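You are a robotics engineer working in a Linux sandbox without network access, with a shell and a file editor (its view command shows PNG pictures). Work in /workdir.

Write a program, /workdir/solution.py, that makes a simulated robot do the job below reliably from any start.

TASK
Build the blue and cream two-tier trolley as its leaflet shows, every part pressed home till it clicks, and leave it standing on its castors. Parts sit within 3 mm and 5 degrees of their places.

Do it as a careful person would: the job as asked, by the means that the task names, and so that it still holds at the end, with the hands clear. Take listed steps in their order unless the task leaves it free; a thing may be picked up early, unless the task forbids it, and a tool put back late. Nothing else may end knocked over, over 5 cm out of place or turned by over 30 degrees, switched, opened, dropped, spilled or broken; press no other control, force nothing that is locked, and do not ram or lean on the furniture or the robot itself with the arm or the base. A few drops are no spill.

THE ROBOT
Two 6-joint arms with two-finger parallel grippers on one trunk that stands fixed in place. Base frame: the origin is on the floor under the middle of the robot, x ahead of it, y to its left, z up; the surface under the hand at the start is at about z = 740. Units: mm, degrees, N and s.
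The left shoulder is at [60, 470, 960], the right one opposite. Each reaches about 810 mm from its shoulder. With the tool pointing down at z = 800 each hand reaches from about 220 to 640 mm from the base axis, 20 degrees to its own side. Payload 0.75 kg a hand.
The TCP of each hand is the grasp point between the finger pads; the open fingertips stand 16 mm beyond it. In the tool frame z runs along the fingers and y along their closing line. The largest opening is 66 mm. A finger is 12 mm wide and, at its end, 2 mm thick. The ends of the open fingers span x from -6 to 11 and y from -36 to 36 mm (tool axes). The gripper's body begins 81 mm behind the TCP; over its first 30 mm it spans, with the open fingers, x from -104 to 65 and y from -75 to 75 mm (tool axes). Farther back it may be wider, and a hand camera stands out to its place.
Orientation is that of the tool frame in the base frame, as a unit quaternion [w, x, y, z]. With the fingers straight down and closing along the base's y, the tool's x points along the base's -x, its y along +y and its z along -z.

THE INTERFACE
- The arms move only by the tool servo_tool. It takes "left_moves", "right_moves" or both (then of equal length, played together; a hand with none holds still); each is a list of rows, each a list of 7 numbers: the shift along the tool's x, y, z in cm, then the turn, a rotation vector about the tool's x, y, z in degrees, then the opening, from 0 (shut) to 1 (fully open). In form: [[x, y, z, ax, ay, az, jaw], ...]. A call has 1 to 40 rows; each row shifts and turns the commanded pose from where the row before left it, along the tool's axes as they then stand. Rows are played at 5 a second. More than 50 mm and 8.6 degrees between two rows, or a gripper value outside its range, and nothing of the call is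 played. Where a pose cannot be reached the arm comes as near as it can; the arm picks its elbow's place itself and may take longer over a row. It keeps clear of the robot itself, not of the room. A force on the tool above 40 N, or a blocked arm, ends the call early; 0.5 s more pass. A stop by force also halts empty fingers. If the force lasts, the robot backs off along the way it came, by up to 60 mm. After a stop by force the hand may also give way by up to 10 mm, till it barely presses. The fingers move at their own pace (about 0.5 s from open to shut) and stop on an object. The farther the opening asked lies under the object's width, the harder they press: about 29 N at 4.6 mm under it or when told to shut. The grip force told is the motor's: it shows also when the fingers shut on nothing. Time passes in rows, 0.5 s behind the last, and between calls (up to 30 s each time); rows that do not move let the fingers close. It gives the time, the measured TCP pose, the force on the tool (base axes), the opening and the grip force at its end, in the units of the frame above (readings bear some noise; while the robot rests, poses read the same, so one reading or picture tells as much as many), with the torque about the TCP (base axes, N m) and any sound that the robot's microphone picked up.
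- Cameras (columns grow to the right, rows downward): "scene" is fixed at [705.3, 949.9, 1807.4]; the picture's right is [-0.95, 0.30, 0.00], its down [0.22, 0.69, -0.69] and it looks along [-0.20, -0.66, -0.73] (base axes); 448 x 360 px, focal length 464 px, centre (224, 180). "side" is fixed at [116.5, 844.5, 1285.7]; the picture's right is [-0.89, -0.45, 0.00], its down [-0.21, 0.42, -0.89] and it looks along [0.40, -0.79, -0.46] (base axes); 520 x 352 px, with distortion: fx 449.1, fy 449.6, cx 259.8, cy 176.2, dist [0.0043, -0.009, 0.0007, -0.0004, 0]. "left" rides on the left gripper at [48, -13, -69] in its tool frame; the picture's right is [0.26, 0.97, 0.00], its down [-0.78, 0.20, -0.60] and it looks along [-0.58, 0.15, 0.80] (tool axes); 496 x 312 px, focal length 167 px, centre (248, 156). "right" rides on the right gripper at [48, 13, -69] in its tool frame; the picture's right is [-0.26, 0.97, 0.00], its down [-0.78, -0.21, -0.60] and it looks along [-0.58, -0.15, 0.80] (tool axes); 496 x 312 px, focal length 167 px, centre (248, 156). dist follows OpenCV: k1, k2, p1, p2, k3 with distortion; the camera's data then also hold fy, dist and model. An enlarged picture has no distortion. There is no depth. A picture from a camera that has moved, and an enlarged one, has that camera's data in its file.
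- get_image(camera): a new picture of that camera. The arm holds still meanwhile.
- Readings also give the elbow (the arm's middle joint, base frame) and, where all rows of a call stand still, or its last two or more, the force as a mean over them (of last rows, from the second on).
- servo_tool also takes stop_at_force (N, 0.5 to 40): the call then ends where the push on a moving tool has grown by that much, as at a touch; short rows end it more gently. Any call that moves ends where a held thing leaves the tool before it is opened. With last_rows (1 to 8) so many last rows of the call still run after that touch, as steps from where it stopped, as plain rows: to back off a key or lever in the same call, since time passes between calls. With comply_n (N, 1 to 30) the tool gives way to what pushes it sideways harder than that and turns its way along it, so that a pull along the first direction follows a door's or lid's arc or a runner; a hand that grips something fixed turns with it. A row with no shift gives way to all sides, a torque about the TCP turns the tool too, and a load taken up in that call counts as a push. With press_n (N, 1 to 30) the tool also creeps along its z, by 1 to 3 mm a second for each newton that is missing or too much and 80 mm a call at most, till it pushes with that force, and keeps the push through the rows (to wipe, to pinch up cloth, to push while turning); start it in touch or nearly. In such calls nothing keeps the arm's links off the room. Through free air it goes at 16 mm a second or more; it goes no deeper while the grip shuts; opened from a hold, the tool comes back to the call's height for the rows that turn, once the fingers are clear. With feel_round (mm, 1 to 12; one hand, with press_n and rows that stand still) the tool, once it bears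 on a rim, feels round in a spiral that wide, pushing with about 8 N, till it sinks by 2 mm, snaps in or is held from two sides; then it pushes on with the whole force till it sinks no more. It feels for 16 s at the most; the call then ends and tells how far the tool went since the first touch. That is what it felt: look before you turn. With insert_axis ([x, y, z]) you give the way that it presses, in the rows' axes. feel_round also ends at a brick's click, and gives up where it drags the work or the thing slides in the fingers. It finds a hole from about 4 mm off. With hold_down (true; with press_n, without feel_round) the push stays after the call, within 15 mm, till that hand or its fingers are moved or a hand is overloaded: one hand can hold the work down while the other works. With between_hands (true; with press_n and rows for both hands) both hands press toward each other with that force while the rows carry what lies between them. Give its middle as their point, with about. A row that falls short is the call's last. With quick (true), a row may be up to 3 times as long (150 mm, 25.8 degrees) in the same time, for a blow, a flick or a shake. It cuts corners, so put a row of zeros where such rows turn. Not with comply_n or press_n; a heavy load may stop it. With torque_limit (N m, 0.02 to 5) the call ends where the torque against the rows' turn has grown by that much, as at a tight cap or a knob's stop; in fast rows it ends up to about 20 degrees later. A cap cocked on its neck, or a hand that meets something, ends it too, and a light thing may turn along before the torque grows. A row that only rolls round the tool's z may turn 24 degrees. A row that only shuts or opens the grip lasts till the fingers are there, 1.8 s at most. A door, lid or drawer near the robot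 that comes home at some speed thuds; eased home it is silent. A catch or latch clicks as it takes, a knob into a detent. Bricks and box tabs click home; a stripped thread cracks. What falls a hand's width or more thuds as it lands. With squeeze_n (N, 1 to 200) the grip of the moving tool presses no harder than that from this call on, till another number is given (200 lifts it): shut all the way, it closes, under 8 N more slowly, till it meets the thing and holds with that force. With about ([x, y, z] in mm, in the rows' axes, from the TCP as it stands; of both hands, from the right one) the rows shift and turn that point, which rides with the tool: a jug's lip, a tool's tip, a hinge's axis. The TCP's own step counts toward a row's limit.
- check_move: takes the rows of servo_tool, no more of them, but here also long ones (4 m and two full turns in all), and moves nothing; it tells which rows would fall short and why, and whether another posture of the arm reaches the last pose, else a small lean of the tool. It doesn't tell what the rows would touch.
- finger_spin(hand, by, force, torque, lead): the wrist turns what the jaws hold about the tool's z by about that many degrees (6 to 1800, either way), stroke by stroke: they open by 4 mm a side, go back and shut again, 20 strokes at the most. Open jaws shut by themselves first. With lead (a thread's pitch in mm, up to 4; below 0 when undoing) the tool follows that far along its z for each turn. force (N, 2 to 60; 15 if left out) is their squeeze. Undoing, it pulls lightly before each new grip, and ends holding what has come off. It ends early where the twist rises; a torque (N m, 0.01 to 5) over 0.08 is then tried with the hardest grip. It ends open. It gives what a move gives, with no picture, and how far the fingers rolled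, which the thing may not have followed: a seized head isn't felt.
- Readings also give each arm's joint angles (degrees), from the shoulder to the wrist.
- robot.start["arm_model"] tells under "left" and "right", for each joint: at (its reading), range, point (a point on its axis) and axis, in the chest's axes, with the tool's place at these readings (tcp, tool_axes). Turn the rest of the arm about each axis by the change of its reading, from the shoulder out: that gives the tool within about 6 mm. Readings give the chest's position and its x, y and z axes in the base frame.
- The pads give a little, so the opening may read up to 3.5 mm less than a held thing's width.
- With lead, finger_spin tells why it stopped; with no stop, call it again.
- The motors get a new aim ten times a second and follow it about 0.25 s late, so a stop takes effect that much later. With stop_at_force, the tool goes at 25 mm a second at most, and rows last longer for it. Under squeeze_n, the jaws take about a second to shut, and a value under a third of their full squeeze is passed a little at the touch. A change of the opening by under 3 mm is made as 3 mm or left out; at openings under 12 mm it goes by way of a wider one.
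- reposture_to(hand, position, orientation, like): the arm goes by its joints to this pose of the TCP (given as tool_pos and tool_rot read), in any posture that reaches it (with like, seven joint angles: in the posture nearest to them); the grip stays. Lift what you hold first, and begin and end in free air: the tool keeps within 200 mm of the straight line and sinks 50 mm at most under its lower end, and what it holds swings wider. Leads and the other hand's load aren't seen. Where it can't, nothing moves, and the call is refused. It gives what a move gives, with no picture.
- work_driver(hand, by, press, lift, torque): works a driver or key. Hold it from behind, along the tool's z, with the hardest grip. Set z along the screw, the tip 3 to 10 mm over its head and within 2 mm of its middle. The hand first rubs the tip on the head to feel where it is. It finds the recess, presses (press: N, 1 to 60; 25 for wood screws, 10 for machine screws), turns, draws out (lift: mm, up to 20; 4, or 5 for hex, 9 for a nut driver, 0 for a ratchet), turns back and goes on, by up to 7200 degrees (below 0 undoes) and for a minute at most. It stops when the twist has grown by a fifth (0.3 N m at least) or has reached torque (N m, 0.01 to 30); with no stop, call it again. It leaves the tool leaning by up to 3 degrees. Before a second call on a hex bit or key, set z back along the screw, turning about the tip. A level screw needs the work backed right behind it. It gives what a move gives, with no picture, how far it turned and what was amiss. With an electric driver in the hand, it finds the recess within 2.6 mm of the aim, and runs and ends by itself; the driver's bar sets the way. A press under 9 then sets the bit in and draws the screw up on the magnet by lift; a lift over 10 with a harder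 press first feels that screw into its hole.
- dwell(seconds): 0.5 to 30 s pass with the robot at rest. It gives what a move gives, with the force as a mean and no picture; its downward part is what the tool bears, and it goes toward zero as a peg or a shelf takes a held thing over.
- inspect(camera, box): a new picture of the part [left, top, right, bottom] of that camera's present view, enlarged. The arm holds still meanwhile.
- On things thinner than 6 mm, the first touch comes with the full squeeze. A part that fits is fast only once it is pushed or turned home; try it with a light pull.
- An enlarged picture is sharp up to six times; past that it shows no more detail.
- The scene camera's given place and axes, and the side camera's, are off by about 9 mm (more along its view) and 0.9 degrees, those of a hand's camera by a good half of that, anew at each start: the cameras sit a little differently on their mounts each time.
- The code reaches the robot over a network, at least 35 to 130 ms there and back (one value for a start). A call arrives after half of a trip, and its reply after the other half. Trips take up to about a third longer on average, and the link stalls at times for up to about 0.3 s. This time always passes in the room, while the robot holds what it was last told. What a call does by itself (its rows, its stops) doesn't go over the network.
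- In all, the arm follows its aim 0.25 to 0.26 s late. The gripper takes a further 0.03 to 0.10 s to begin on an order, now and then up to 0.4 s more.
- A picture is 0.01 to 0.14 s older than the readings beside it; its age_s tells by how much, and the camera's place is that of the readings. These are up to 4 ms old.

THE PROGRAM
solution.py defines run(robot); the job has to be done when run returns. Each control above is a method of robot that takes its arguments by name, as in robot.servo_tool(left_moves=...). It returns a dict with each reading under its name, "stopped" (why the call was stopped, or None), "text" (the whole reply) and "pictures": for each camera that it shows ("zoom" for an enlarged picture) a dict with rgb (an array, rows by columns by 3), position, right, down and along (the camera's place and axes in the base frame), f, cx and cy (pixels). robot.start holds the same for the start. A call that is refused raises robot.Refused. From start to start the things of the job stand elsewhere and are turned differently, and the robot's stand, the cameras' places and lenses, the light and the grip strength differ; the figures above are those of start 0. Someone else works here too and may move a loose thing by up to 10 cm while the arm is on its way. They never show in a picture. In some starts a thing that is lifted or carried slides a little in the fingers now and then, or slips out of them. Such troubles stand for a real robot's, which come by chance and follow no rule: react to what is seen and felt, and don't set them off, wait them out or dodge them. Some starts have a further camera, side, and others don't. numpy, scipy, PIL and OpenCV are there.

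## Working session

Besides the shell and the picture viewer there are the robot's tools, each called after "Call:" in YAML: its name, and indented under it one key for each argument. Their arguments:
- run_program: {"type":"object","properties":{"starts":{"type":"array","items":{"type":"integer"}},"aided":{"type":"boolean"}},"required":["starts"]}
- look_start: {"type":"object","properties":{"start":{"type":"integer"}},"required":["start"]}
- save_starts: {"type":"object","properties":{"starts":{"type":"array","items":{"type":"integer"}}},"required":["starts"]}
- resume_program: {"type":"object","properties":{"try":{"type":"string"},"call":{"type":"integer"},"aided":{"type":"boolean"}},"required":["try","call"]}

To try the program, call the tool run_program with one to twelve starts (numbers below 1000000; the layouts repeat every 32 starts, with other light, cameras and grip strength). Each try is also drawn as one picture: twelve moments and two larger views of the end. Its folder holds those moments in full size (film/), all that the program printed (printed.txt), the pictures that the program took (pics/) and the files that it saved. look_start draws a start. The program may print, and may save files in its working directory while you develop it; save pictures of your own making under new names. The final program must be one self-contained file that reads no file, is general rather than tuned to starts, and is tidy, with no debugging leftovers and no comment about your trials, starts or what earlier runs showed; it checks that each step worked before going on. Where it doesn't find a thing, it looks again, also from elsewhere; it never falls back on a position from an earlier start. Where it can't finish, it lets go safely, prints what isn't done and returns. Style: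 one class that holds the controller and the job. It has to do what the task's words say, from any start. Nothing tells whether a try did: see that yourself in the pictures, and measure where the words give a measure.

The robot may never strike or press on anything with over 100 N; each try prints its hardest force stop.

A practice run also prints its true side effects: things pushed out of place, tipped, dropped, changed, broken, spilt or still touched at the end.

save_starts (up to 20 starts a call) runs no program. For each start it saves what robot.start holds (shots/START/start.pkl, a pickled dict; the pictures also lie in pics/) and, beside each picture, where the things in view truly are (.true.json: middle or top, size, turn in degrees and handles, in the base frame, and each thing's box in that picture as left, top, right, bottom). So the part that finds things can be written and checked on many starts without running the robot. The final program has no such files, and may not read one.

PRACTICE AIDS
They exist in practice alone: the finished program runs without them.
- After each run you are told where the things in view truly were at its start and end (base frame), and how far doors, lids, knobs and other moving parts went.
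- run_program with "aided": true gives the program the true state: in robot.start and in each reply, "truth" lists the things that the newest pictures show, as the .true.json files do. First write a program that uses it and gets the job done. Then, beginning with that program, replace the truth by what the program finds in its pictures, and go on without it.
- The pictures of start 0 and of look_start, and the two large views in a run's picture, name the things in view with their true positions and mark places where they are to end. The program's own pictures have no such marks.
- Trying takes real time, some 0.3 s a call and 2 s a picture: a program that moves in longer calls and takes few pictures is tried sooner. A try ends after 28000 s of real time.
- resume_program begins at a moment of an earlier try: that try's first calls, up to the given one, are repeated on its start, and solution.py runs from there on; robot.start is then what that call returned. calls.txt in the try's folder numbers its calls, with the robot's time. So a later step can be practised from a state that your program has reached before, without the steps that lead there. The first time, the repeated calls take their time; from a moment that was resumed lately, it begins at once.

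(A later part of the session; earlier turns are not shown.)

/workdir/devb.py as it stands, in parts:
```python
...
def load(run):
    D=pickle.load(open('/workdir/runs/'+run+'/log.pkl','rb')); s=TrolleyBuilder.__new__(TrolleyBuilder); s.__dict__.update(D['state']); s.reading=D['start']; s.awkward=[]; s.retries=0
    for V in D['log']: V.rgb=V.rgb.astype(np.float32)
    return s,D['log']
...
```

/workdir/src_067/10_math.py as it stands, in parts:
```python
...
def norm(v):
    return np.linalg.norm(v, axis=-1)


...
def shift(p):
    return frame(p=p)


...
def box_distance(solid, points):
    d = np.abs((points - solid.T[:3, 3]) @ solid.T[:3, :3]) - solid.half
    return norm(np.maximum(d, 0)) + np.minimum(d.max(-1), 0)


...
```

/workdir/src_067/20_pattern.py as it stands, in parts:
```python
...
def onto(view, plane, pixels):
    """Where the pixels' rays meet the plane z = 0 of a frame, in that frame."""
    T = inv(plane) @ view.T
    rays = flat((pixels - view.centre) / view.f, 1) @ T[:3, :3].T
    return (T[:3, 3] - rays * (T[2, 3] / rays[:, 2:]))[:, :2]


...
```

```bash
cd /workdir; grep -h -E "took (disc|lump)" runs/067*/notes.txt; grep -B7 "TROUBLE" runs/067_start140/notes.txt | cut -c1-150; cat src/60_survey.py | sed -n 175,490p
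```

```text
[370 t524 v77] took lump [21.4]
[449 t650 v89] took lump [21.4]
[350 t467 v75] took lump [23.1]
[287 t374 v67] took disc [31.5]
[579 t759 v129] took lump [23.1]
[415 t552 v88] took lump [21.1]
[415 t549 v88] tube 0.64 [514. 202. 762.] 2
[415 t549 v88] tube 0.6 [522. 292. 762.] 0
[415 t549 v88] site [460.  -35.  775.1] 134.03
[424 t562 v91] examine cap True 1.86 [ 426.45 -253.3   749.54] [0.99 0.12 0.  ] [-0.12  0.99 -0.1 ]
[424 t562 v91] grasps [ 426.45 -253.3   749.54] right [('right', 'cap', 6), ('right', 'lump', 73)]
[428 t568 v92] last look cap 0.78 0.98 6.72 [ 31.15  34.63 100.82  -1.67  43.19  25.19]
[433 t576 v92] took cap [0.0]
[433 t576 v92] TROUBLE the fingers missed the cap
        along = np.arange(-350, 350, 2.0)
        u, v = ((place(foot, np.c_[0 * along + 10, along, 0 * along]) - chart.points[0, 0])[:, :2] / 2).astype(int).T
        wood = np.convolve(red[np.clip(v, 0, len(red) - 1), np.clip(u, 0, red.shape[1] - 1)] > 0.13, np.ones(7), "same") > 6
        low, high = along[wood & (along < -100)].max(initial=-350), along[wood & (along > 100)].min(initial=350)
        foot = foot @ shift(Y * (low + high) / 2)

        def blur(lean):
            face = foot @ turn(1, lean - 90) @ shift(X * 90)
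            light = self.layers(views, face, (70, 140))[0].sum(-1)
            light = light[np.isfinite(light).mean((1, 2)) > 0.1]
            light /= np.nanmedian(light, (1, 2), keepdims=True)
            return np.nanmean(np.abs(light[:, None] - light))

        lean = min(range(4, 36, 2), key=blur) - 2
        self.solids["leaflet"] = box(foot @ turn(1, lean) @ shift([100, 0, 150]), [200, high - low, 380])
        self.note("leaflet", foot[:3, 3], heading(foot[:3, 0]), high - low, lean)

    def find_blocks(self, views):
        """Puts the wooden blocks among the solids; each shows a row of four holes."""
        for name, (pitch, size) in BLOCKS.items():
            chart = self.chart(views, size[2], ["rest", "rail 55", "rail -55"])
            red, _, light = hues(chart.rgb, 1.2)
            dark = 1 - light / cv2.morphologyEx(light, cv2.MORPH_CLOSE, np.ones((11, 11)))
            dark *= cv2.erode((red > 0.12).astype(np.uint8), np.ones((9, 9)))
            dark = np.minimum(dark, 0.3)

            def holes(yaw):
                spots = sum(bar(4, 4, yaw, 60, (k * pitch / 2, 0)) for k in (-1.5, -0.5, 0.5, 1.5))
                ground = bar(size[0] / 2 - 4, size[1] / 2 - 4, yaw, 60)
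                return spots / spots.sum() - 2 * ground / ground.sum()

            score, yaw = best_turns(dark, holes, range(0, 180, 3))
            at = np.unravel_index(score.argmax(), score.shape)
            self.note(name, score[at], chart.points[at], yaw[at])
            if score[at] > 0.06:
                self.solids[name] = box(frame(about(2, yaw[at]), chart.points[at] - Z * size[2] / 2), np.add(size, 3))

    def find_tubes(self, views):
        """Poses of the tubes that lie level on their rest or on the table, the clearest first."""
        def kernel(yaw):
            core = bar(TUBE_LENGTH / 2, 5, yaw, 54)
            rim = bar(TUBE_LENGTH / 2 + 12, 15, yaw, 54) - bar(TUBE_LENGTH / 2 + 2, 8, yaw, 54)
            return core / core.sum() - 1.5 * rim / rim.sum()

        charts = [self.chart(views, height, self.trolley() + ["cream", "leaflet"]) for height in TUBE_HEIGHTS]
        creams = [np.float32((creamness(chart.rgb) + 1) / 2 * (chart.count > 0)) for chart in charts]
        score, yaw = map(np.array, zip(*(best_turns(cream, kernel, range(-90, 90, 2)) for cream in creams)))
        points, tubes = np.array([chart.points for chart in charts]), []
        if "rest" in self.solids:
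            score[np.equal(box_distance(self.solids["rest"], points) < 20, [[[False]], [[True]]])] *= 0.8
        while score.max() > 0.45 and len(tubes) + len(self.fitted["tube"]) < 4:
            at = np.unravel_index(score.argmax(), score.shape)
            T = frame(about(2, yaw[at]) @ about(1, 90), points[at])
            self.note("tube", score[at], points[at], yaw[at])
            score[box_distance(box(T, [60, 30, 310]), points) < 0] = 0
            tubes.append(T @ shift(-MIDDLE["tube"]))
        return tubes

    def find_stray_tubes(self, views):
        """Poses that tubes may have, however they lie: rows of points that look thin and cream from all sides."""
        points = np.float32(np.mgrid[250:740:3.5, -620:560:3.5, TABLE + 2:TABLE + 100:4].reshape(3, -1).T)
        votes, seen = np.zeros((2, len(points)))
        for view in views:
            light = hues(view.rgb)[2]
            thin = (creamness(view.rgb, 0.065) > 0) & (light > 1.1 * cv2.morphologyEx(light, cv2.MORPH_OPEN, np.ones((17, 17))))
            thin = cv2.morphologyEx(np.uint8(thin), cv2.MORPH_OPEN, np.ones((3, 3))) > 0
            clear = ~self.covered(view, [name for name in self.trolley() if name != "blue"] + ["cream", "leaflet"])
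            clear &= thin | ~self.covered(view, ["blue"])
            u, v = np.clip(project(view, points) + 1, 0, IMAGE_SIZE + 1).astype(int).T
            votes += np.pad(thin & clear, 1)[v, u]
            seen += np.pad(clear, 1)[v, u]
        worth = np.where(votes > 1, 2.5 * votes - 1.5 * seen, 0)
        points, worth, tubes = points[worth > 0], worth[worth > 0], []
        while len(tubes) < 3 and (T := find_rod(points, worth, self.random)) is not None:
            self.note("stray", place(T, MIDDLE["tube"]), heading(T[:3, 2]), slope(T))
            apart = box_distance(part_box("tube", T), points) > 20
            points, worth, tubes = points[apart], worth[apart], tubes + [T]
        return tubes

    def list_tubes(self, tubes):
        """Lists those of the tubes that aren't known yet, and puts the rest that bears them among the solids."""
        for T in tubes:
            if all(box_distance(self.solids[name], place(T, MIDDLE["tube"])) > 15 for name in self.loose("tube")):
                self.register("tube", place(T, MIDDLE["tube"]), T)
        borne = np.array([T for T in tubes if T[2, 3] == TABLE + TUBE_HEIGHTS[0]])
        if len(borne) < 2:
            return
        middles, known = place(borne, MIDDLE["tube"]), self.solids.get("rest")
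        if known is None or (np.abs(place(inv(known.T), middles))[:, :2].min(0) > [25, known.half[1]]).any():
            rest = frame(about(2, heading(borne[0, :3, 2])), [*middles.mean(0)[:2], TABLE])
            width = 184 + TUBE_PITCH * (4 - len(borne))
            self.solids["rest"] = box(rest, [150, width, 8])
            for x in (55, -55):
                self.solids[f"rail {x}"] = box(rest @ shift(X * x), [21, width, 48])

    def find_cream_tray(self, views):
        """Looks for the cream tray on the table. True if it was found."""
        chart = self.chart(views, 10, ["blue", "leaflet"])
        cream = cv2.blur(creamness(chart.rgb) * (chart.count > 0), (70, 70))
        for _ in range(3):
            point = chart.points[np.unravel_index(cream.argmax(), cream.shape)]
            if self.locate_tray("cream", shift([*point[:2], TABLE]), self.nearer(point)):
                return True
            cream[norm(chart.points - point) < 150] = -1
        return False

    def refind_cream_tray(self):
        seen = self.locate_tray("cream", self.trays["cream"], self.nearer(self.trays["cream"][:3, 3]))
        self.expect(seen or self.find_cream_tray(self.scan(1)), "the cream tray is not to be seen")

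    def find_blue_things(self, views, tray=None):
        """Lists the small blue things on the table, or on a tray, that aren't known yet, with a guess at their kind."""
        hide = self.screens(tray) + self.measured() + ["cream", "leaflet"] * (tray is None)
        chart = self.chart(views, self.ground(tray) - TABLE + 10, hide)
        known = [part.point for part in self.parts.values() if part.T is None]
        blue = (navyness if tray == "blue" else blueness)(chart.rgb) > 0
        count, labels = cv2.connectedComponents(cv2.morphologyEx(np.uint8(blue), cv2.MORPH_OPEN, np.ones((3, 3))))
        for blob in (labels == label for label in range(1, count)):
            area, light = 4 * blob.sum(), np.median(chart.rgb[blob][:, 1])
            point = chart.points[blob].mean(0)
            if 100 < area < 5000 and self.bearer(point) == tray and all(norm(point - other) > 20 for other in known):
                self.register("castor" if area > 6.5 * light and len(self.fitted["castor"]) < 4 else "cap", point)
                self.note("thing", tray, point, area, light)

    def search_trays(self):
        """Looks for small parts that have fallen into the cream tray or onto the upturned blue one."""
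        for name in ["cream"] + ["blue"] * int(self.trays["blue"][2, 2] < 0):
            middle = self.trays[name][:3, 3]
            self.park(OTHER[self.nearer(middle)])
            self.find_blue_things(self.look_round(3, self.nearer(middle), middle, 260, ignore=self.solids), name)

    def find_table(self, views):
        """Finds the table's front and left edges, and keeps places well within them."""
        chart = self.chart(views, 0)
        wood = cv2.morphologyEx((hues(chart.rgb, 1)[0] > 0.13).astype(np.uint8), cv2.MORPH_OPEN, np.ones((7, 7)))
        x, y = chart.points[0, :, 0], chart.points[:, 0, 1]
        front = np.median(x[wood[np.abs(y) < 300].argmax(1)])
        left = np.median(y[::-1][wood[::-1, (x > front + 10) & (x < front + 200)].argmax(0)])
        self.spots = flat(grid(np.arange(front + 35, 620, 10), np.arange(-400, left - 40, 10)).T, TABLE)
        self.note("table", front, left)

    def register(self, kind, point, T=None):
        """Puts a loose part on the list and among the solids."""
        name = next(name for name in (f"part {i}" for i in range(999)) if name not in self.parts)
        self.parts[name] = Record(kind=kind, point=point, T=T)
        size = [44, 44, 104] if kind == "castor" else [24, 24, 40]
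        self.solids[name] = box(shift(point - 10 * Z), size) if T is None else part_box(kind, T)
        return name

    def forget(self, name):
        del self.parts[name], self.solids[name]

    def loose(self, kind):
        return [name for name, part in self.parts.items() if part.kind == kind]

    def measured(self):
        """The names of the castors and caps on the table whose pose is known."""
        return [name for name, part in self.parts.items() if part.kind != "tube" and part.T is not None]

    def survey(self):
        """Calibrates the arms and finds everything on the table."""
        views = self.calibrate() + self.scan()
        self.find_trolley()
        self.find_leaflet(views)
        self.expect(self.find_cream_tray(views) or self.find_cream_tray(self.scan(1)), "the cream tray is not to be seen")
        self.list_tubes(self.find_tubes(views))
        self.find_blocks(views)
        self.find_blue_things(views)
        self.find_table(views)
        self.site = self.choose_site()

    def take_stock(self):
        """Looks where the trolley and the loose parts now are."""
        self.find_trolley()
        self.park(*HANDS)
        if not self.stacked:
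            self.refind_cream_tray()
            self.park(*HANDS)
        views = self.scan(1)
        self.find_blue_things(views)
        self.list_tubes(self.find_tubes(views))

    def nearer(self, point):
        """The hand whose shoulder is nearer to a point."""
        return min(HANDS, key=lambda hand: norm(point - self.arms[hand].shoulder))

    def sight_tray(self, name, guess, hand):
        """Yields poses of a tray near the guess, as a hand sees its pattern from up to three sides."""
        floor, seen = shift(Z * FLOOR * (guess[2, 2] > 0)), []
        while len(seen) < 3 and (view := self.look(hand, guess[:3, 3], 230, ignore=[name, *self.parts], avoid=seen)):
            seen.append(view)
            found = find_pattern(view, guess @ floor)
            if found and len(found.points) > 35 and found.lead > 1:
                self.note("tray", name, len(found.points), found.T[:3, 3], found.T[:3, 2], heading(found.T[:3, 0]))
                yield found.T @ inv(floor)

    def locate_tray(self, name, guess, hand):
        """Measures a tray that lies level at about the guess. True if its pattern was seen so."""
        for T in self.sight_tray(name, guess, hand):
            if np.abs(place(T, SOCKETS)[:, 2] - guess[2, 3]).max() < 8:
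                self.set_tray(name, level(T, guess[2, 3]))
                return True
        return False

    def find_trolley(self):
        """Measures the trolley's top tray. If need be it looks around, and tries a bare tray either way up."""
        name = self.top()
        guesses = [self.trays[name]]
        if len(self.fitted["castor"]) == 4 and not self.fitted["tube"]:
            guesses = [level(T, TABLE + (CASTOR_HEIGHT if T[2, 2] > 0 else TRAY[2])) for T in guesses[0] @ turn(0, np.array([0, 180]))]
        for aside, guess in product(([0, 0, 0], [0, -90, 0], [0, 90, 0], [-90, 0, 0]), guesses):
            hand = self.nearer(guess[:3, 3] + aside)
            self.park(OTHER[hand])
            if self.locate_tray(name, shift(aside) @ guess, hand):
                return
        raise RuntimeError("the trolley is not to be seen standing")

    # ------------------------------------------------------------ parts from close by

    def read(self, view, kind, point, hide=()):
        """Adds to a view what shows a part of that kind near a point."""
        tray = self.bearer(point)
        view.evidence = creamness(view.rgb, 0.052) if kind == "tube" else (navyness if tray == "blue" else partness)(view.rgb)
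        view.covered = self.covered(view, self.screens(tray) + list(hide))
        view.edges = edge_points(view.evidence, view.covered)
        return view

    def measure(self, name, hand):
        """Looks closely at a castor or cap. Its new name on the list, or None if nothing is there."""
        point = self.parts[name].point
        for _ in range(3):
            tray = self.bearer(point)
            views = self.look_round(3, hand, point, 160, 120, ignore=[name, tray])
            self.forget(name)
            views = [self.read(view, "castor", point, self.measured()) for view in views]
            matches = [match_part(views, kind, point, self.ground(tray)) for kind in RESTS if views and len(self.fitted[kind]) < 4]
            matches = [found for found in matches if found and box_distance(self.solids["blue"], found.point) > 0]
            if not matches:
                return None
            best = max(matches, key=lambda found: (found.sure, found.area))
            self.note("examine", best.kind, best.sure, best.merit, best.point, best.T[:3, 2], best.T[:3, 1])
            name, point = self.register(best.kind, best.point, best.T if best.sure else None), best.point
            if best.sure:
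                self.find_blue_things(views, tray)
                return name
            if box_distance(self.solids["blue"], point) < 25:  # it may be the edge of the tray, if that has moved
                self.locate_tray(self.top(), self.trays[self.top()], hand)
        self.forget(name)
        return None

    def examine(self, name, hand):
        """Measures a castor or cap and its neighbours, by that hand if it is near enough. Returns as measure does."""
        if norm(self.parts[name].point - self.arms[hand].shoulder) > 680:
            hand = self.nearer(self.parts[name].point)
        self.park(OTHER[hand])
        name = self.measure(name, hand)
        for other, part in list(self.parts.items()) if name else ():
            if part.T is None and norm(part.point - self.parts[name].point) < 70:
                self.measure(other, hand)
        return name

    def awkwardness(self, name):
        """How often a part has been found out of reach where it lies."""
        return sum(norm(self.parts[name].point - point) < 15 for point in self.awkward)

    def find(self, kind, hand):
        """The name of a castor or cap, as near to that hand as there is one, freshly measured."""
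        def trouble(name):
            return norm(self.parts[name].point - self.arms[hand].shoulder) + 1000 * self.awkwardness(name)

        for again in range(4):
            for _ in range(12):
                names = [name for name, part in self.parts.items() if part.kind == kind or again and part.T is None]
                if not names:
                    break
                name = self.examine(min(names, key=trouble), hand)
                if name and self.parts[name].kind == kind:
                    return name
            for name in self.measured() if again else ():
                self.forget(name)
            self.find_blue_things(self.scan(again))
            if again:
                self.search_trays()
        raise RuntimeError(f"no further {kind} is to be found")

    def measure_tube(self, name):
        """Looks at a tube from above and from both sides. Its new name on the list, or None if it isn't there."""
        part, hand = self.parts[name], self.nearer(self.parts[name].point)
        self.park(OTHER[hand])
        self.open(hand)
        views = [self.look(hand, part.point, 250, direction=Z + aside * part.T[:3, 1], ignore=self.solids) for aside in (0.7, 0, -0.7)]
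        views = [self.read(view, "tube", part.point, ["cream"]) for view in views if view]
        self.forget(name)
        if not views:
            return None
        fits = [fit_outline(views, part.T @ shift(Y * aside), "tube", [0.3, 10, 10, 10, 0.1, 1], (5, 3, 2, 1.5))
                for aside in (0, -6, 6)]
        T = max(fits + [part.T], key=lambda T: agreement(views, T, "tube"))
        if agreement(views, T, "tube") < 0.65:
            strays = [T for T in self.find_stray_tubes(views) if norm(place(T, MIDDLE["tube"]) - part.point) < 70]
            T = max(strays + [T], key=lambda T: agreement(views, T, "tube") - 0.1 * any(T is stray for stray in strays))
        self.note("tube fit", agreement(views, T, "tube"), support(views, T, "tube"), place(T, MIDDLE["tube"]), place(T, MIDDLE["tube"]) - part.point, slope(T))
        point, inside = place(T, MIDDLE["tube"]), agreement(views, T, "tube")
        on_table = point[0] > self.spots[:, 0].min() - 35
        return self.register("tube", point, T) if on_table and inside > max(0.4, 0.6 - support(views, T, "tube")) else None

    def find_tube(self):
        """The name of the loose tube that lies nearest to the trolley's site, freshly measured."""
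        views = []
        for again in range(5):
            for name in sorted(self.loose("tube"), key=lambda name: norm(self.parts[name].point - self.site[:3, 3])):
                if name := self.measure_tube(name):
                    return name
            views += self.scan(again)
            self.list_tubes(self.find_tubes(views) + self.find_stray_tubes(views))
        raise RuntimeError("no further tube is to be found")
```

```bash
cd /workdir; grep -E "thing|MARK|table" runs/067_start142/notes.txt | cut -c1-100 | head -60; sed -n 1,160p src/60_survey.py
```

```text
[109 t115 v33] thing None [ 296.05 -353.82  750.  ] 440 114.3
[109 t115 v33] thing None [ 232.96 -334.05  750.  ] 308 98.0
[109 t115 v33] thing None [ 303.76 -253.6   750.  ] 400 86.71
[109 t115 v33] thing None [383.   -65.39 750.  ] 352 117.01
[109 t115 v33] thing None [369.81  19.2  750.  ] 332 112.1
[109 t115 v33] thing None [434.43 165.4  750.  ] 1380 69.81
[109 t115 v33] thing None [299.29 268.78 750.  ] 1108 63.67
[109 t115 v33] thing None [390.62 298.6  750.  ] 1088 72.71
[109 t115 v33] thing None [445.12 363.35 750.  ] 1432 61.57
[109 t115 v33] table 254.0 450.0
[109 t115 v33] MARK finding the parts 0
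[195 t256 v44] MARK castor 1 1
[246 t330 v52] REFUSED reposture_to it found no way there; nothing moved [ 45.5   30.59   0.    78.3
[246 t330 v52] REFUSED reposture_to it found no way there; nothing moved [ 28.44  21.27   0.   110.0
[278 t381 v55] MARK castor 2 2
[314 t420 v65] thing None [ 202.89 -318.22  750.  ] 108 97.25
[314 t420 v65] thing None [ 211.24 -292.97  750.  ] 232 99.92
[314 t420 v65] thing None [348.47  68.58 750.  ] 236 87.64
[314 t420 v65] thing None [434.17 167.02 750.  ] 1516 74.71
[469 t633 v93] thing None [431.8  163.51 750.  ] 1032 56.97
[482 t657 v94] MARK making room 2
[574 t790 v108] MARK castor 3 3
[602 t818 v116] thing None [ 234.18 -302.99  750.  ] 268 98.12
[602 t818 v116] thing None [ 237.34 -125.11  750.  ] 788 93.73
[602 t818 v116] thing None [236.78 -28.62 750.  ] 400 96.75
[602 t818 v116] thing None [433.46 160.92 750.  ] 908 53.02
[714 t951 v151] thing None [ 295.8  -354.55  750.  ] 404 84.84
[714 t951 v151] thing None [ 221.97 -278.44  750.  ] 256 96.09
[714 t951 v151] thing None [ 229.85 -244.83  750.  ] 212 93.82
[714 t951 v151] thing None [ 239.62 -120.72  750.  ] 524 95.68
[714 t951 v151] thing None [433.17 161.49 750.  ] 996 78.12
[714 t951 v151] thing None [420.93 303.23 750.  ] 344 137.35
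[714 t951 v151] thing None [437.95 361.7  750.  ] 296 131.83
[714 t951 v151] thing None [577.25 382.93 750.  ] 320 143.82
[732 t972 v157] thing blue [422.32 -88.58 784.  ] 152 157.12
[732 t972 v157] thing blue [438.2  -73.66 784.  ] 164 183.91
[732 t972 v157] thing blue [461.31 -72.44 784.  ] 128 198.13
[732 t972 v157] thing blue [418.67 -56.   784.  ] 144 99.02
[732 t972 v157] thing blue [470.04 -44.94 784.  ] 188 199.38
[732 t972 v157] thing blue [407.75 -18.51 784.  ] 504 197.43
[732 t972 v157] thing blue [422.19  37.23 784.  ] 124 190.9
[732 t972 v157] thing blue [544.73  43.17 784.  ] 252 104.78
[732 t972 v157] thing blue [423.16  57.02 784.  ] 172 161.46
[732 t972 v157] thing blue [533.98  74.89 784.  ] 876 128.45
[882 t1142 v205] thing None [ 223.53 -122.    750.  ] 356 96.42
[882 t1142 v205] thing None [432.15 161.69 750.  ] 976 35.5
[882 t1142 v205] thing None [420.63 302.38 750.  ] 316 124.31
[882 t1142 v205] thing None [437.15 362.07 750.  ] 328 152.03
[882 t1142 v205] thing None [576.99 382.67 750.  ] 332 150.09
[900 t1163 v211] thing blue [ 459.48 -138.43  784.  ] 4592 96.42
[900 t1163 v211] thing blue [ 518.62 -119.67  784.  ] 320 108.15
[900 t1163 v211] thing blue [ 544.88 -114.82  784.  ] 136 133.13
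[900 t1163 v211] thing blue [484.81 -85.37 784.  ] 356 156.43
[900 t1163 v211] thing blue [547.33  66.83 784.  ] 144 143.89
[900 t1163 v211] thing blue [523.74  84.35 784.  ] 456 175.92
[1097 t1386 v270] thing None [229.25 -71.73 750.  ] 1084 94.28
[1097 t1386 v270] thing None [431.92 163.13 750.  ] 1044 52.12
[1097 t1386 v270] thing None [420.75 303.62 750.  ] 320 145.02
[1097 t1386 v270] thing None [437.55 362.59 750.  ] 352 147.45
[1097 t1386 v270] thing None [578.65 383.71 750.  ] 380 151.14
    # ------------------------------------------------------------ calibration

    def sight_blue_tray(self):
        """The rough pose of the blue tray, which lies upside down."""
        plane = frame(about(2, 90) @ about(0, 180), [0, 0, TABLE + TRAY[2]])
        for y, hand in product((0, 150, -150), HANDS):
            view = self.look(hand, [450, y, TABLE], 380, direction=[-0.5, 0.3 * SIDE[hand], 1])
            found = None
            if view:
                _, _, stats, middles = cv2.connectedComponentsWithStats((blueness(view.rgb) > 0).astype(np.uint8))
                for blob in 1 + np.argsort(-stats[1:, 4])[:2]:
                    found = found or find_pattern(view, plane @ shift([*onto(view, plane, middles[[blob]])[0], 0]))
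            self.park(hand)
            if found and len(found.points) > 50:
                return level(found.T, TABLE + TRAY[2])
        raise RuntimeError("the blue tray is not to be seen")

    def pattern_views(self, hand, tray):
        """Sightings of the tray's pattern from many postures."""
        arm, s, sightings = self.arms[hand], SIDE[hand], []
        for yaw, tilt, roll, distance in CALIBRATION_VIEWS:
            R = pointing(s * yaw, tilt, s * roll)
            eye = tray[:3, 3] + [-30, 50 * s, 0] - distance * R @ unit([-0.15, 0, 1])
            T = frame(R, eye - R @ arm.eye[:3, 3])
            T[2, 3] = max(T[2, 3], TABLE + 130)
            q = self.inverse(hand, shift(unit(arm.shoulder - T[:3, 3]) * np.arange(0, 200, 10)[:, None]) @ T)
            q = q[(q[:, 2] > 38) & (np.abs(q[:, 4]) > 12) & (self.room(hand, q) > 25)]
            if len(q) and self.travel(hand, q[0]):
                found = find_pattern(self.picture(hand), tray)
                if found and len(found.points) > 35 and found.lead > 1.5:
                    sightings.append(found)
        self.park(hand)
        return sightings

    def calibrate(self):
        """Fits joint offsets, shoulder places and camera mounts to views of the blue tray."""
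        for _ in range(3):
            tray = self.sight_blue_tray()
            self.solids["blue"] = tray_box(tray)
            self.solids["leaflet"] = box(shift([tray[0, 3] + 200, 0, TABLE]), [200, 2000, 700])
            sightings = {hand: self.pattern_views(hand, tray) for hand in HANDS}
            if min(map(len, sightings.values())) < 7:
                continue

            def model(x, hand):
                x = x[3:21] if hand == "left" else x[21:]
                return x[:6], shift(self.arms[hand].shoulder) @ twist(x[6:12]), camera_mount(hand) @ twist(x[12:])

            def moved(x):
                return tray @ shift([*x[:2], 0]) @ turn(2, x[2])

            def misses(x):
                result = []
                for hand in HANDS:
                    offsets, base, eye = model(x, hand)
                    by_arm = base @ chain(np.array([f.view.q for f in sightings[hand]]) + offsets)[2]
                    by_sight = moved(x) @ np.array([inv(f.T) @ f.view.T for f in sightings[hand]]) @ inv(eye)
                    miss = inv(by_sight) @ by_arm
                    result.append(np.c_[miss[:, :3, 3], 4 * rotvec(miss[:, :3, :3])])
                return np.concatenate(result)

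            prior = np.repeat([0.08, 0.08, 1.0, 0.04, 0.6, 0.08], 3)
            x = fit(lambda x: misses(x).ravel(), np.zeros(39), np.r_[0, 0, 0, prior, prior],
                    (200, 50, 10, 4, 2, 1.5, 1.5))
            if (np.abs(misses(x)).max(1) < 1.5).mean() > 0.8:
                for hand, arm in self.arms.items():
                    arm.offsets, arm.base, arm.eye = model(x, hand)
                    self.balance(hand, sightings[hand])
                self.note("cal", [len(s) for s in sightings.values()], np.sqrt((misses(x) ** 2).mean(0)), np.abs(misses(x)).max(), moved(x)[:3, 3])
                self.set_tray("blue", moved(x))
                return [found.view for hand in HANDS for found in sightings[hand]]
        raise RuntimeError("the arms could not be calibrated")

    def balance(self, hand, sightings):
        """Takes a camera's colour cast from the blue tray, and brings the sightings' views up to date."""
        arm, colours = self.arms[hand], []
        for found in sightings:
            beside = place(found.T, flat(found.points + PITCH / 2)[np.abs(found.points).max(1) < 60])
            u, v = np.clip(project(found.view, beside).astype(int), 0, IMAGE_SIZE - 1).T
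            colours.append(found.view.rgb[v, u])
        colour = np.median(np.vstack(colours), 0)
        gain = (TRAY_BLUE * colour[1] / colour).astype(np.float32)
        arm.gain = arm.gain * gain
        for view in (found.view for found in sightings):
            view.rgb, view.T = view.rgb * gain, self.forward(hand, view.q) @ arm.eye
            view.fingers = [(self.forward(hand, view.q), OPENING)]

    def set_tray(self, name, T):
        """Notes where a tray is, and with it all that is fitted to it."""
        poses = {name: T}
        if self.stacked:
            poses = {"blue": T @ shift(-Z * STOREY * (name == "cream")), "cream": T @ shift(Z * STOREY * (name == "blue"))}
        self.trays.update(poses)
        for name, T in poses.items():
            self.solids[name] = tray_box(T)
            for (kind, (tray, height, size)), corner in product(FITTED.items(), range(4)):
                self.solids.pop(f"{name} {kind} {corner}", None)
                if tray == name and corner in self.fitted[kind]:
                    self.solids[f"{name} {kind} {corner}"] = box(T @ shift(SOCKETS[corner] + Z * height), size)

    def trolley(self):
        """The names of the solids that make up the trolley so far."""
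        return [name for name in self.solids if name.split()[0] in ("blue", "cream")[:1 + self.stacked]]

    def top(self):
        """The name of the trolley's top tray."""
        return "cream" if self.stacked else "blue"

    def ground(self, tray):
        """The height of a tray's floor; without a tray, of the table."""
        return self.trays[tray][2, 3] + FLOOR * (self.trays[tray][2, 2] > 0) if tray else TABLE

    def bearer(self, point):
        """The name of the tray whose floor is under a point, if any."""
        under = [name for name, T in self.trays.items()
                 if point[2] > self.ground(name) and (np.abs(place(inv(T), point))[:2] < TRAY[:2] / 2).all()]
        return max(under, key=self.ground, default=None)

    def screens(self, tray):
        """The names of the trolley's solids that may hide what lies on a tray, or on the table."""
        return [name for name in self.solids if name.startswith(tray + " ")] if tray else self.trolley()

    def note(self, *what):
        pass

    # ------------------------------------------------------------ the table from above

    def layers(self, views, plane, extent, hide=()):
        """The views laid on a plane at 2 mm a pixel; nan where one doesn't show the plane well."""
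        u, v = np.meshgrid(*(np.arange(-e, e, 2.0) for e in extent))
        points, result = place(plane, np.stack([u, v, 0 * u], -1)), []
        for view in views:
            marked = Record(**{**vars(view), "rgb": np.dstack([view.rgb, self.covered(view, hide)]).astype(np.float32)})
            image, seen = rectify(marked, plane, extent, 0.5)
            sight = view.T[:3, 3] - points
            seen &= (image[..., 3] == 0) & (sight @ plane[:3, 2] > 0.55 * norm(sight))
            result.append(np.where(seen[..., None], image[..., :3], np.float32(np.nan)))
        return np.array(result), points

    def chart(self, views, height, hide=()):
        """The table from above, sharp at a height: the median of the views, and each pixel's place."""
        layers, points = self.layers(views, shift([500, 0, TABLE + height]), (300, 760), hide)
        count = np.isfinite(layers[..., 0]).sum(0)
        median = np.take_along_axis(np.sort(layers, 0), (np.maximum(count, 1) - 1)[None, ..., None] // 2, 0)[0]
        return Record(rgb=np.nan_to_num(median), points=points, count=count)

    def scan(self, again=0):
        """Pictures of the whole table from above; each time again from other places."""
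        views = []
        for hand in HANDS:
            self.open(hand)
            for x, y in ((340, 100), (340, 380), (560, 450), (600, 200)):
                target = np.array([x, y * SIDE[hand], TABLE]) + min(again, 1) * self.random.normal(size=3) * [40, 60, 0]
                views.append(self.look(hand, target, 300, ignore=self.solids))
            self.park(hand)
        return [view for view in views if view]

    def open(self, hand):
        if self.width(hand) < OPENING - 6:
            self.grip(hand, OPENING)
```

View /workdir/runs/067_start142/film.png

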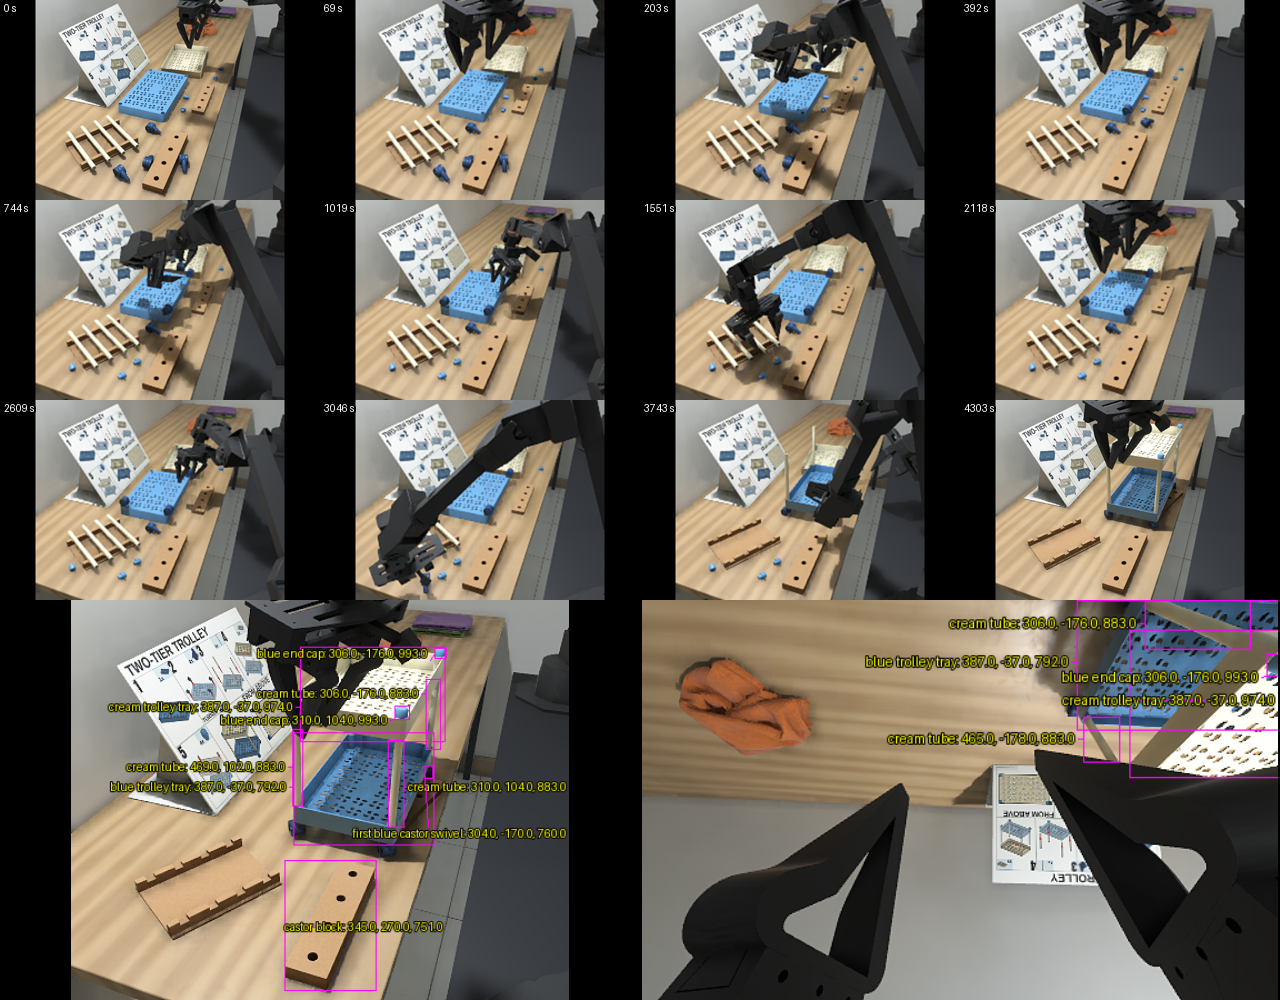

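```bash
cd /workdir; ./py - <<'E'
from devb import *
s,L=load('067_start142')
for i,V in enumerate(L[:700]):
    if V.tag=='measure':
        o=V.T[:3,3]; c=onto(V,shift([0,0,752]),np.array([[248,156.]]))[0]
        if norm(c-[433,161])<60: print(i,V.n,V.hand,o.round(),c.round())
E
grep -E "tray |roll home|site|insert|hooked" runs/067_start142/notes.txt | awk '$1>"[2700"' | tail -62 | cut -c1-120
```

```text
659 2353 left [493. 142. 898.] [433. 153.]
660 2356 left [511. 138. 888.] [434. 153.]
661 2359 left [493. 143. 899.] [433. 153.]
[2776 t3403 v748] stray [ 385.31 -114.44  746.2 ] -145.6 0.0
[2787 t3417 v751] stray [539.47 243.59 762.  ] 148.84 0.0
[2787 t3417 v751] stray [551.26 288.4  762.  ] 147.35 0.0
[2787 t3417 v751] stray [516.64 205.16 762.  ] 149.17 0.0
[2814 t3462 v752] insert tube 3 12 12.36 [11.56 50.55 69.9  61.66 87.67 55.17]
[2819 t3470 v753] tray blue 122 [402.96 -58.11 777.86] [-0. -0.  1.] 90.56
[2829 t3481 v756] insert tube 3 20 11.71 [11.54 50.53 69.95 61.64 87.68 55.14]
[2833 t3486 v757] tray blue 122 [402.66 -57.81 777.61] [-0. -0.  1.] 90.57
[2848 t3507 v760] hooked [ 1.07 -0.72 -5.97] 10.9
[2858 t3518 v761] tray blue 132 [403.65 -62.37 777.21] [ 0. -0.  1.] 89.91
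[2869 t3531 v764] stray [539.61 244.5  762.  ] 148.99 0.0
[2869 t3531 v764] stray [562.12 282.39 762.  ] 148.88 0.0
[2869 t3531 v764] stray [581.77 322.12 762.  ] 147.27 0.0
[2899 t3580 v765] insert tube 2 23 8.49 [ 62.45  43.87  83.11 -30.39 101.4  -32.08]
[2903 t3586 v766] tray blue 123 [403.92 -61.7  777.68] [-0. -0.  1.] 89.75
[2910 t3594 v768] insert tube 2 7 7.09 [ 62.4   43.71  83.45 -30.41 101.23 -32.01]
[2914 t3599 v769] tray blue 123 [403.93 -61.93 777.81] [-0. -0.  1.] 89.8
[2928 t3619 v771] hooked [-0.96  1.4  -7.48] 10.5
[2936 t3628 v772] tray blue 113 [401.45 -61.5  777.67] [-0.  0.  1.] 89.26
[2947 t3642 v775] stray [561.64 281.48 762.  ] 149.29 0.0
[2947 t3642 v775] stray [583.06 321.79 762.  ] 149.15 0.0
[2947 t3642 v775] stray [572.   298.75 797.2 ] 148.84 -0.06
[2958 t3658 v776] insert tube 1 5 11.79 [-22.35  53.2   73.92 -79.22  73.56 -57.24]
[2963 t3664 v777] tray blue 134 [399.92 -62.32 777.29] [ 0. -0.  1.] 89.09
[2977 t3687 v780] hooked [-1.07  1.23 -8.01] 10.9
[2986 t3698 v781] tray blue 131 [400.26 -59.8  777.52] [ 0. -0.  1.] 89.77
[2997 t3711 v784] stray [584.09 318.85 762.  ] 148.55 0.0
[3009 t3728 v785] insert tube 0 6 14.53 [-38.14  24.8  123.76  72.42 -43.92 -36.2 ]
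[3016 t3737 v786] tray blue 131 [400.07 -59.92 777.39] [ 0. -0.  1.] 89.79
[3029 t3752 v789] insert tube 0 18 7.27 [-38.08  25.05 123.6   72.4  -43.98 -36.1 ]
[3033 t3756 v790] tray blue 132 [400.17 -59.88 777.44] [ 0. -0.  1.] 89.91
[3049 t3778 v793] hooked [ 0.53  1.33 -7.68] 10.5
[3058 t3791 v794] tray blue 132 [398.04 -59.22 777.31] [ 0. -0.  1.] 89.11
[3062 t3796 v795] tray cream 133 [ 469.55 -378.85  743.02] [-0. -0.  1.] -84.09
[3066 t3800 v796] last look tray (91, np.float64(4.328739330041657), array([-0.29,  0.16,  2.66]))
[3077 t3817 v797] tray blue 123 [398.67 -59.05 777.88] [-0.  0.  1.] 88.99
[3084 t3828 v798] tray cream 98 [ 372.12  -57.1  1035.01] [-0.39  0.01  0.92] 89.16
[3095 t3846 v799] tray cream 121 [398.12 -59.17 965.22] [-0. -0.  1.] 89.27
[3098 t3852 v799] MARK the cream tray 8
[3101 t3854 v800] tray cream 121 [397.87 -59.59 961.4 ] [-0.  0.  1.] 89.28
[3126 t3890 v801] tray cream 129 [397.61 -58.89 959.96] [-0.  0.  1.] 89.56
[3153 t3922 v808] insert cap 3 8 22.68 [  8.63  42.55  67.61  77.42 104.01  65.23]
[3158 t3929 v809] tray cream 121 [398.04 -58.16 960.15] [-0. -0.  1.] 89.61
[3168 t3945 v811] hooked [-2.58 -1.85 -9.93] 16.4
[3177 t3955 v812] tray cream 121 [393.71 -58.57 959.71] [-0. -0.  1.] 88.95
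[3194 t3977 v816] insert cap 1 17 15.06 [-25.38  33.69  65.85 -54.11  76.72 -90.24]
[3200 t3985 v817] tray cream 120 [393.47 -58.7  959.9 ] [-0.  0.  1.] 88.88
[3212 t4002 v819] hooked [-0.98  3.48 -8.48] 16.4
[3221 t4013 v820] tray cream 118 [393.29 -55.92 959.74] [-0.  0.  1.] 89.45
[3243 t4041 v824] insert cap 2 21 28.28 [-75.95  45.11  47.02  39.04  44.33 128.5 ]
[3250 t4050 v825] tray cream 111 [393.3  -55.95 960.08] [-0.  0.  1.] 89.47
[3260 t4066 v827] hooked [-1.    1.03  0.87] 16.4
[3274 t4089 v828] tray cream 120 [388.78 -52.36 959.93] [-0.  0.  1.] 90.11
[3345 t4170 v848] tray cream 126 [389.03 -52.01 959.97] [-0.  0.  1.] 90.14
[3363 t4195 v852] insert cap 2 21 38.51 [-75.76  45.87  44.19  33.87  48.31 133.15]
[3368 t4202 v853] tray cream 125 [389.27 -52.35 959.98] [-0.  0.  1.] 90.14
[3382 t4223 v855] hooked [-1.7   3.09 -7.57] 16.4
[3391 t4234 v856] tray cream 126 [388.44 -48.23 959.97] [-0.  0.  1.] 89.61
[3413 t4264 v860] insert cap 0 14 14.16 [-39.61  25.03  72.83 -36.2   96.83 -70.83]
[3421 t4273 v861] tray cream 123 [388.4  -48.39 959.93] [-0.  0.  1.] 89.63
[3431 t4288 v863] hooked [ 0.03  5.12 -8.05] 16.4
[3440 t4299 v864] tray cream 122 [385.75 -42.69 960.  ] [-0.  0.  1.] 88.8
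```

```bash
cd /workdir; ./py - <<'E'
from devb import *
s,L=load('067_start142')
p=np.array([433,161,750.])
for i in (33,50,66,93,97,117,141,200,400,600,658,660):
    V=L[i]; print(i,[(n,int(box_distance(S,p))) for n,S in V.solids.items() if box_distance(S,p)<45])
E
grep -E "^\[[0-9]+ t[0-9]+ v[0-9]+\] tube 0" runs/067_start142/notes.txt | head -24; grep -E "site|rest|cap strip" runs/067_start142/notes.txt
```

```text
33 [('rest', 6), ('rail -55', -2)]
50 [('rest', 6), ('rail -55', -2)]
66 [('rest', 6), ('rail -55', -2), ('part 13', -15)]
93 [('rest', 6), ('rail -55', -2), ('part 10', -19)]
97 [('rest', 6), ('rail -55', -2)]
117 [('rest', 6), ('rail -55', -2), ('blue castor 1', 44), ('part 12', -21)]
141 [('rest', 6), ('rail -55', -2), ('blue castor 1', 44)]
200 [('rest', 6), ('rail -55', -2)]
400 [('rest', 6), ('rail -55', -2)]
600 [('rest', 6), ('rail -55', -2)]
658 [('rest', 6), ('rail -55', -2), ('part 7', -14)]
660 [('rest', 6), ('rail -55', -2), ('part 7', -14)]
[109 t115 v33] tube 0.7 [590. 326. 762.] -32
[109 t115 v33] tube 0.66 [566. 288. 762.] -34
[109 t115 v33] tube 0.63 [542. 250. 762.] -32
[109 t115 v33] tube 0.59 [ 262. -210.  762.] -88
[314 t420 v65] tube 0.64 [516. 212. 762.] -32
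[314 t420 v65] tube 0.63 [540. 250. 762.] -32
[314 t420 v65] tube 0.58 [ 250.  -272.   746.2] -90
[314 t420 v65] tube 0.52 [588. 326. 762.] -32
[1152 t1448 v286] tube 0.64 [518. 204. 762.] -32
[1152 t1448 v286] tube 0.62 [542. 242. 762.] -32
[1152 t1448 v286] tube 0.53 [564. 282. 762.] -32
[1152 t1448 v286] tube 0.5 [588. 320. 762.] -32
[1843 t2255 v501] tube 0.67 [540. 244. 762.] -32
[1843 t2255 v501] tube 0.67 [514. 206. 762.] -32
[1843 t2255 v501] tube 0.65 [ 250.  -282.   746.2] -90
[1843 t2255 v501] tube 0.54 [570.  288.  746.2] -32
[2468 t3006 v679] tube 0.69 [518. 204. 762.] -32
[2468 t3006 v679] tube 0.69 [540. 244. 762.] -32
[2468 t3006 v679] tube 0.51 [564. 282. 762.] -32
[2468 t3006 v679] tube 0.49 [586. 322. 762.] -32
[2584 t3160 v702] tube 0.68 [516. 204. 762.] -32
[2584 t3160 v702] tube 0.61 [538. 244. 762.] -32
[2584 t3160 v702] tube 0.48 [586. 320. 762.] -32
[2584 t3160 v702] tube 0.47 [562. 282. 762.] -32
[109 t115 v33] cap strip 0.19 [318. -84. 754.] 90
[109 t115 v33] site [400.  -60.  775.1] 548.46
[314 t420 v65] site [400.  -60.  775.1] 548.46
[2584 t3160 v702] site [400.  -60.  775.1] 548.46
```

```bash
cd /workdir; for d in runs/05[6-9]_* runs/06*; do a=$(grep -m1 " table " $d/notes.txt | awk '{print $5,$6}'); b=$(grep -m1 "tray blue" $d/notes.txt | tr -d '[]' | awk '{print $7,$8}'); echo "$a $b" | awk '{if(NF==4) printf "%d/%d ", $1-$3, $2-$4}'; done; echo; for d in runs/05[6-9]_* runs/06*; do awk '/MARK finding/{exit} / tube 0/{printf "%s,%s,%s%s ", $5,$6,$7,$8}' $d/notes.txt | tr -d '[' | awk -v d=$d '{n=split($0,a," "); bad=(n!=4); for(i=1;i<=n;i++){split(a[i],b,","); if(b[1]<0.62) bad=1}; if(bad) print d,$0}'; done
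```

```text
-247/496 -246/497 -243/473 -247/497 -247/494 -247/497 -248/496 -247/496 -246/497 -247/496 -248/494 -248/495 -248/498 -245/496 -248/497 -244/488 -246/496 -249/495 -247/495 -247/494 -247/496 -247/497 -246/498 -247/498 -248/498 -248/502 -248/497 -246/494 -246/499 -247/499 -247/497 -248/495 -247/498 -247/495 -247/480 -248/497 -248/496 -247/482 -248/495 -248/494 -248/501 -247/496 -247/497 -247/496 -245/499 -246/496 -245/496 -247/499 -249/497 -247/499 -248/497 -244/494 -245/497 -250/497 -247/496 -247/496 -249/498 -246/497 -246/499 -249/500 -246/497 -247/496 -247/496 -246/497 -246/497 -246/494 -244/495 -246/497 -247/470 -249/496 -246/499 -249/495 -247/499 -247/497 -246/495 -247/496 -246/497 -247/496 -244/496 -246/498 
runs/057_start50 0.64,500.,304.762.] 0.62,496.,394.762.] 0.61,498.,350.762.] 0.6,492.,438.762.] 
runs/060_start82 0.7,498.,304.762.] 0.64,498.,350.762.] 0.61,498.,394.762.] 0.6,494.,438.762.] 
runs/061_start21 0.75,586.,156.762.] 0.7,582.,202.762.] 0.67,548.,286.762.] 0.6,558.,242.762.] 
runs/061_start22 0.57,582.,206.762.] 0.56,566.,340.762.] 0.53,572.,296.762.] 0.5,576.,250.762.] 
runs/067_start142 0.7,590.,326.762.] 0.66,566.,288.762.] 0.63,542.,250.762.] 0.59,,262.-210. 
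```

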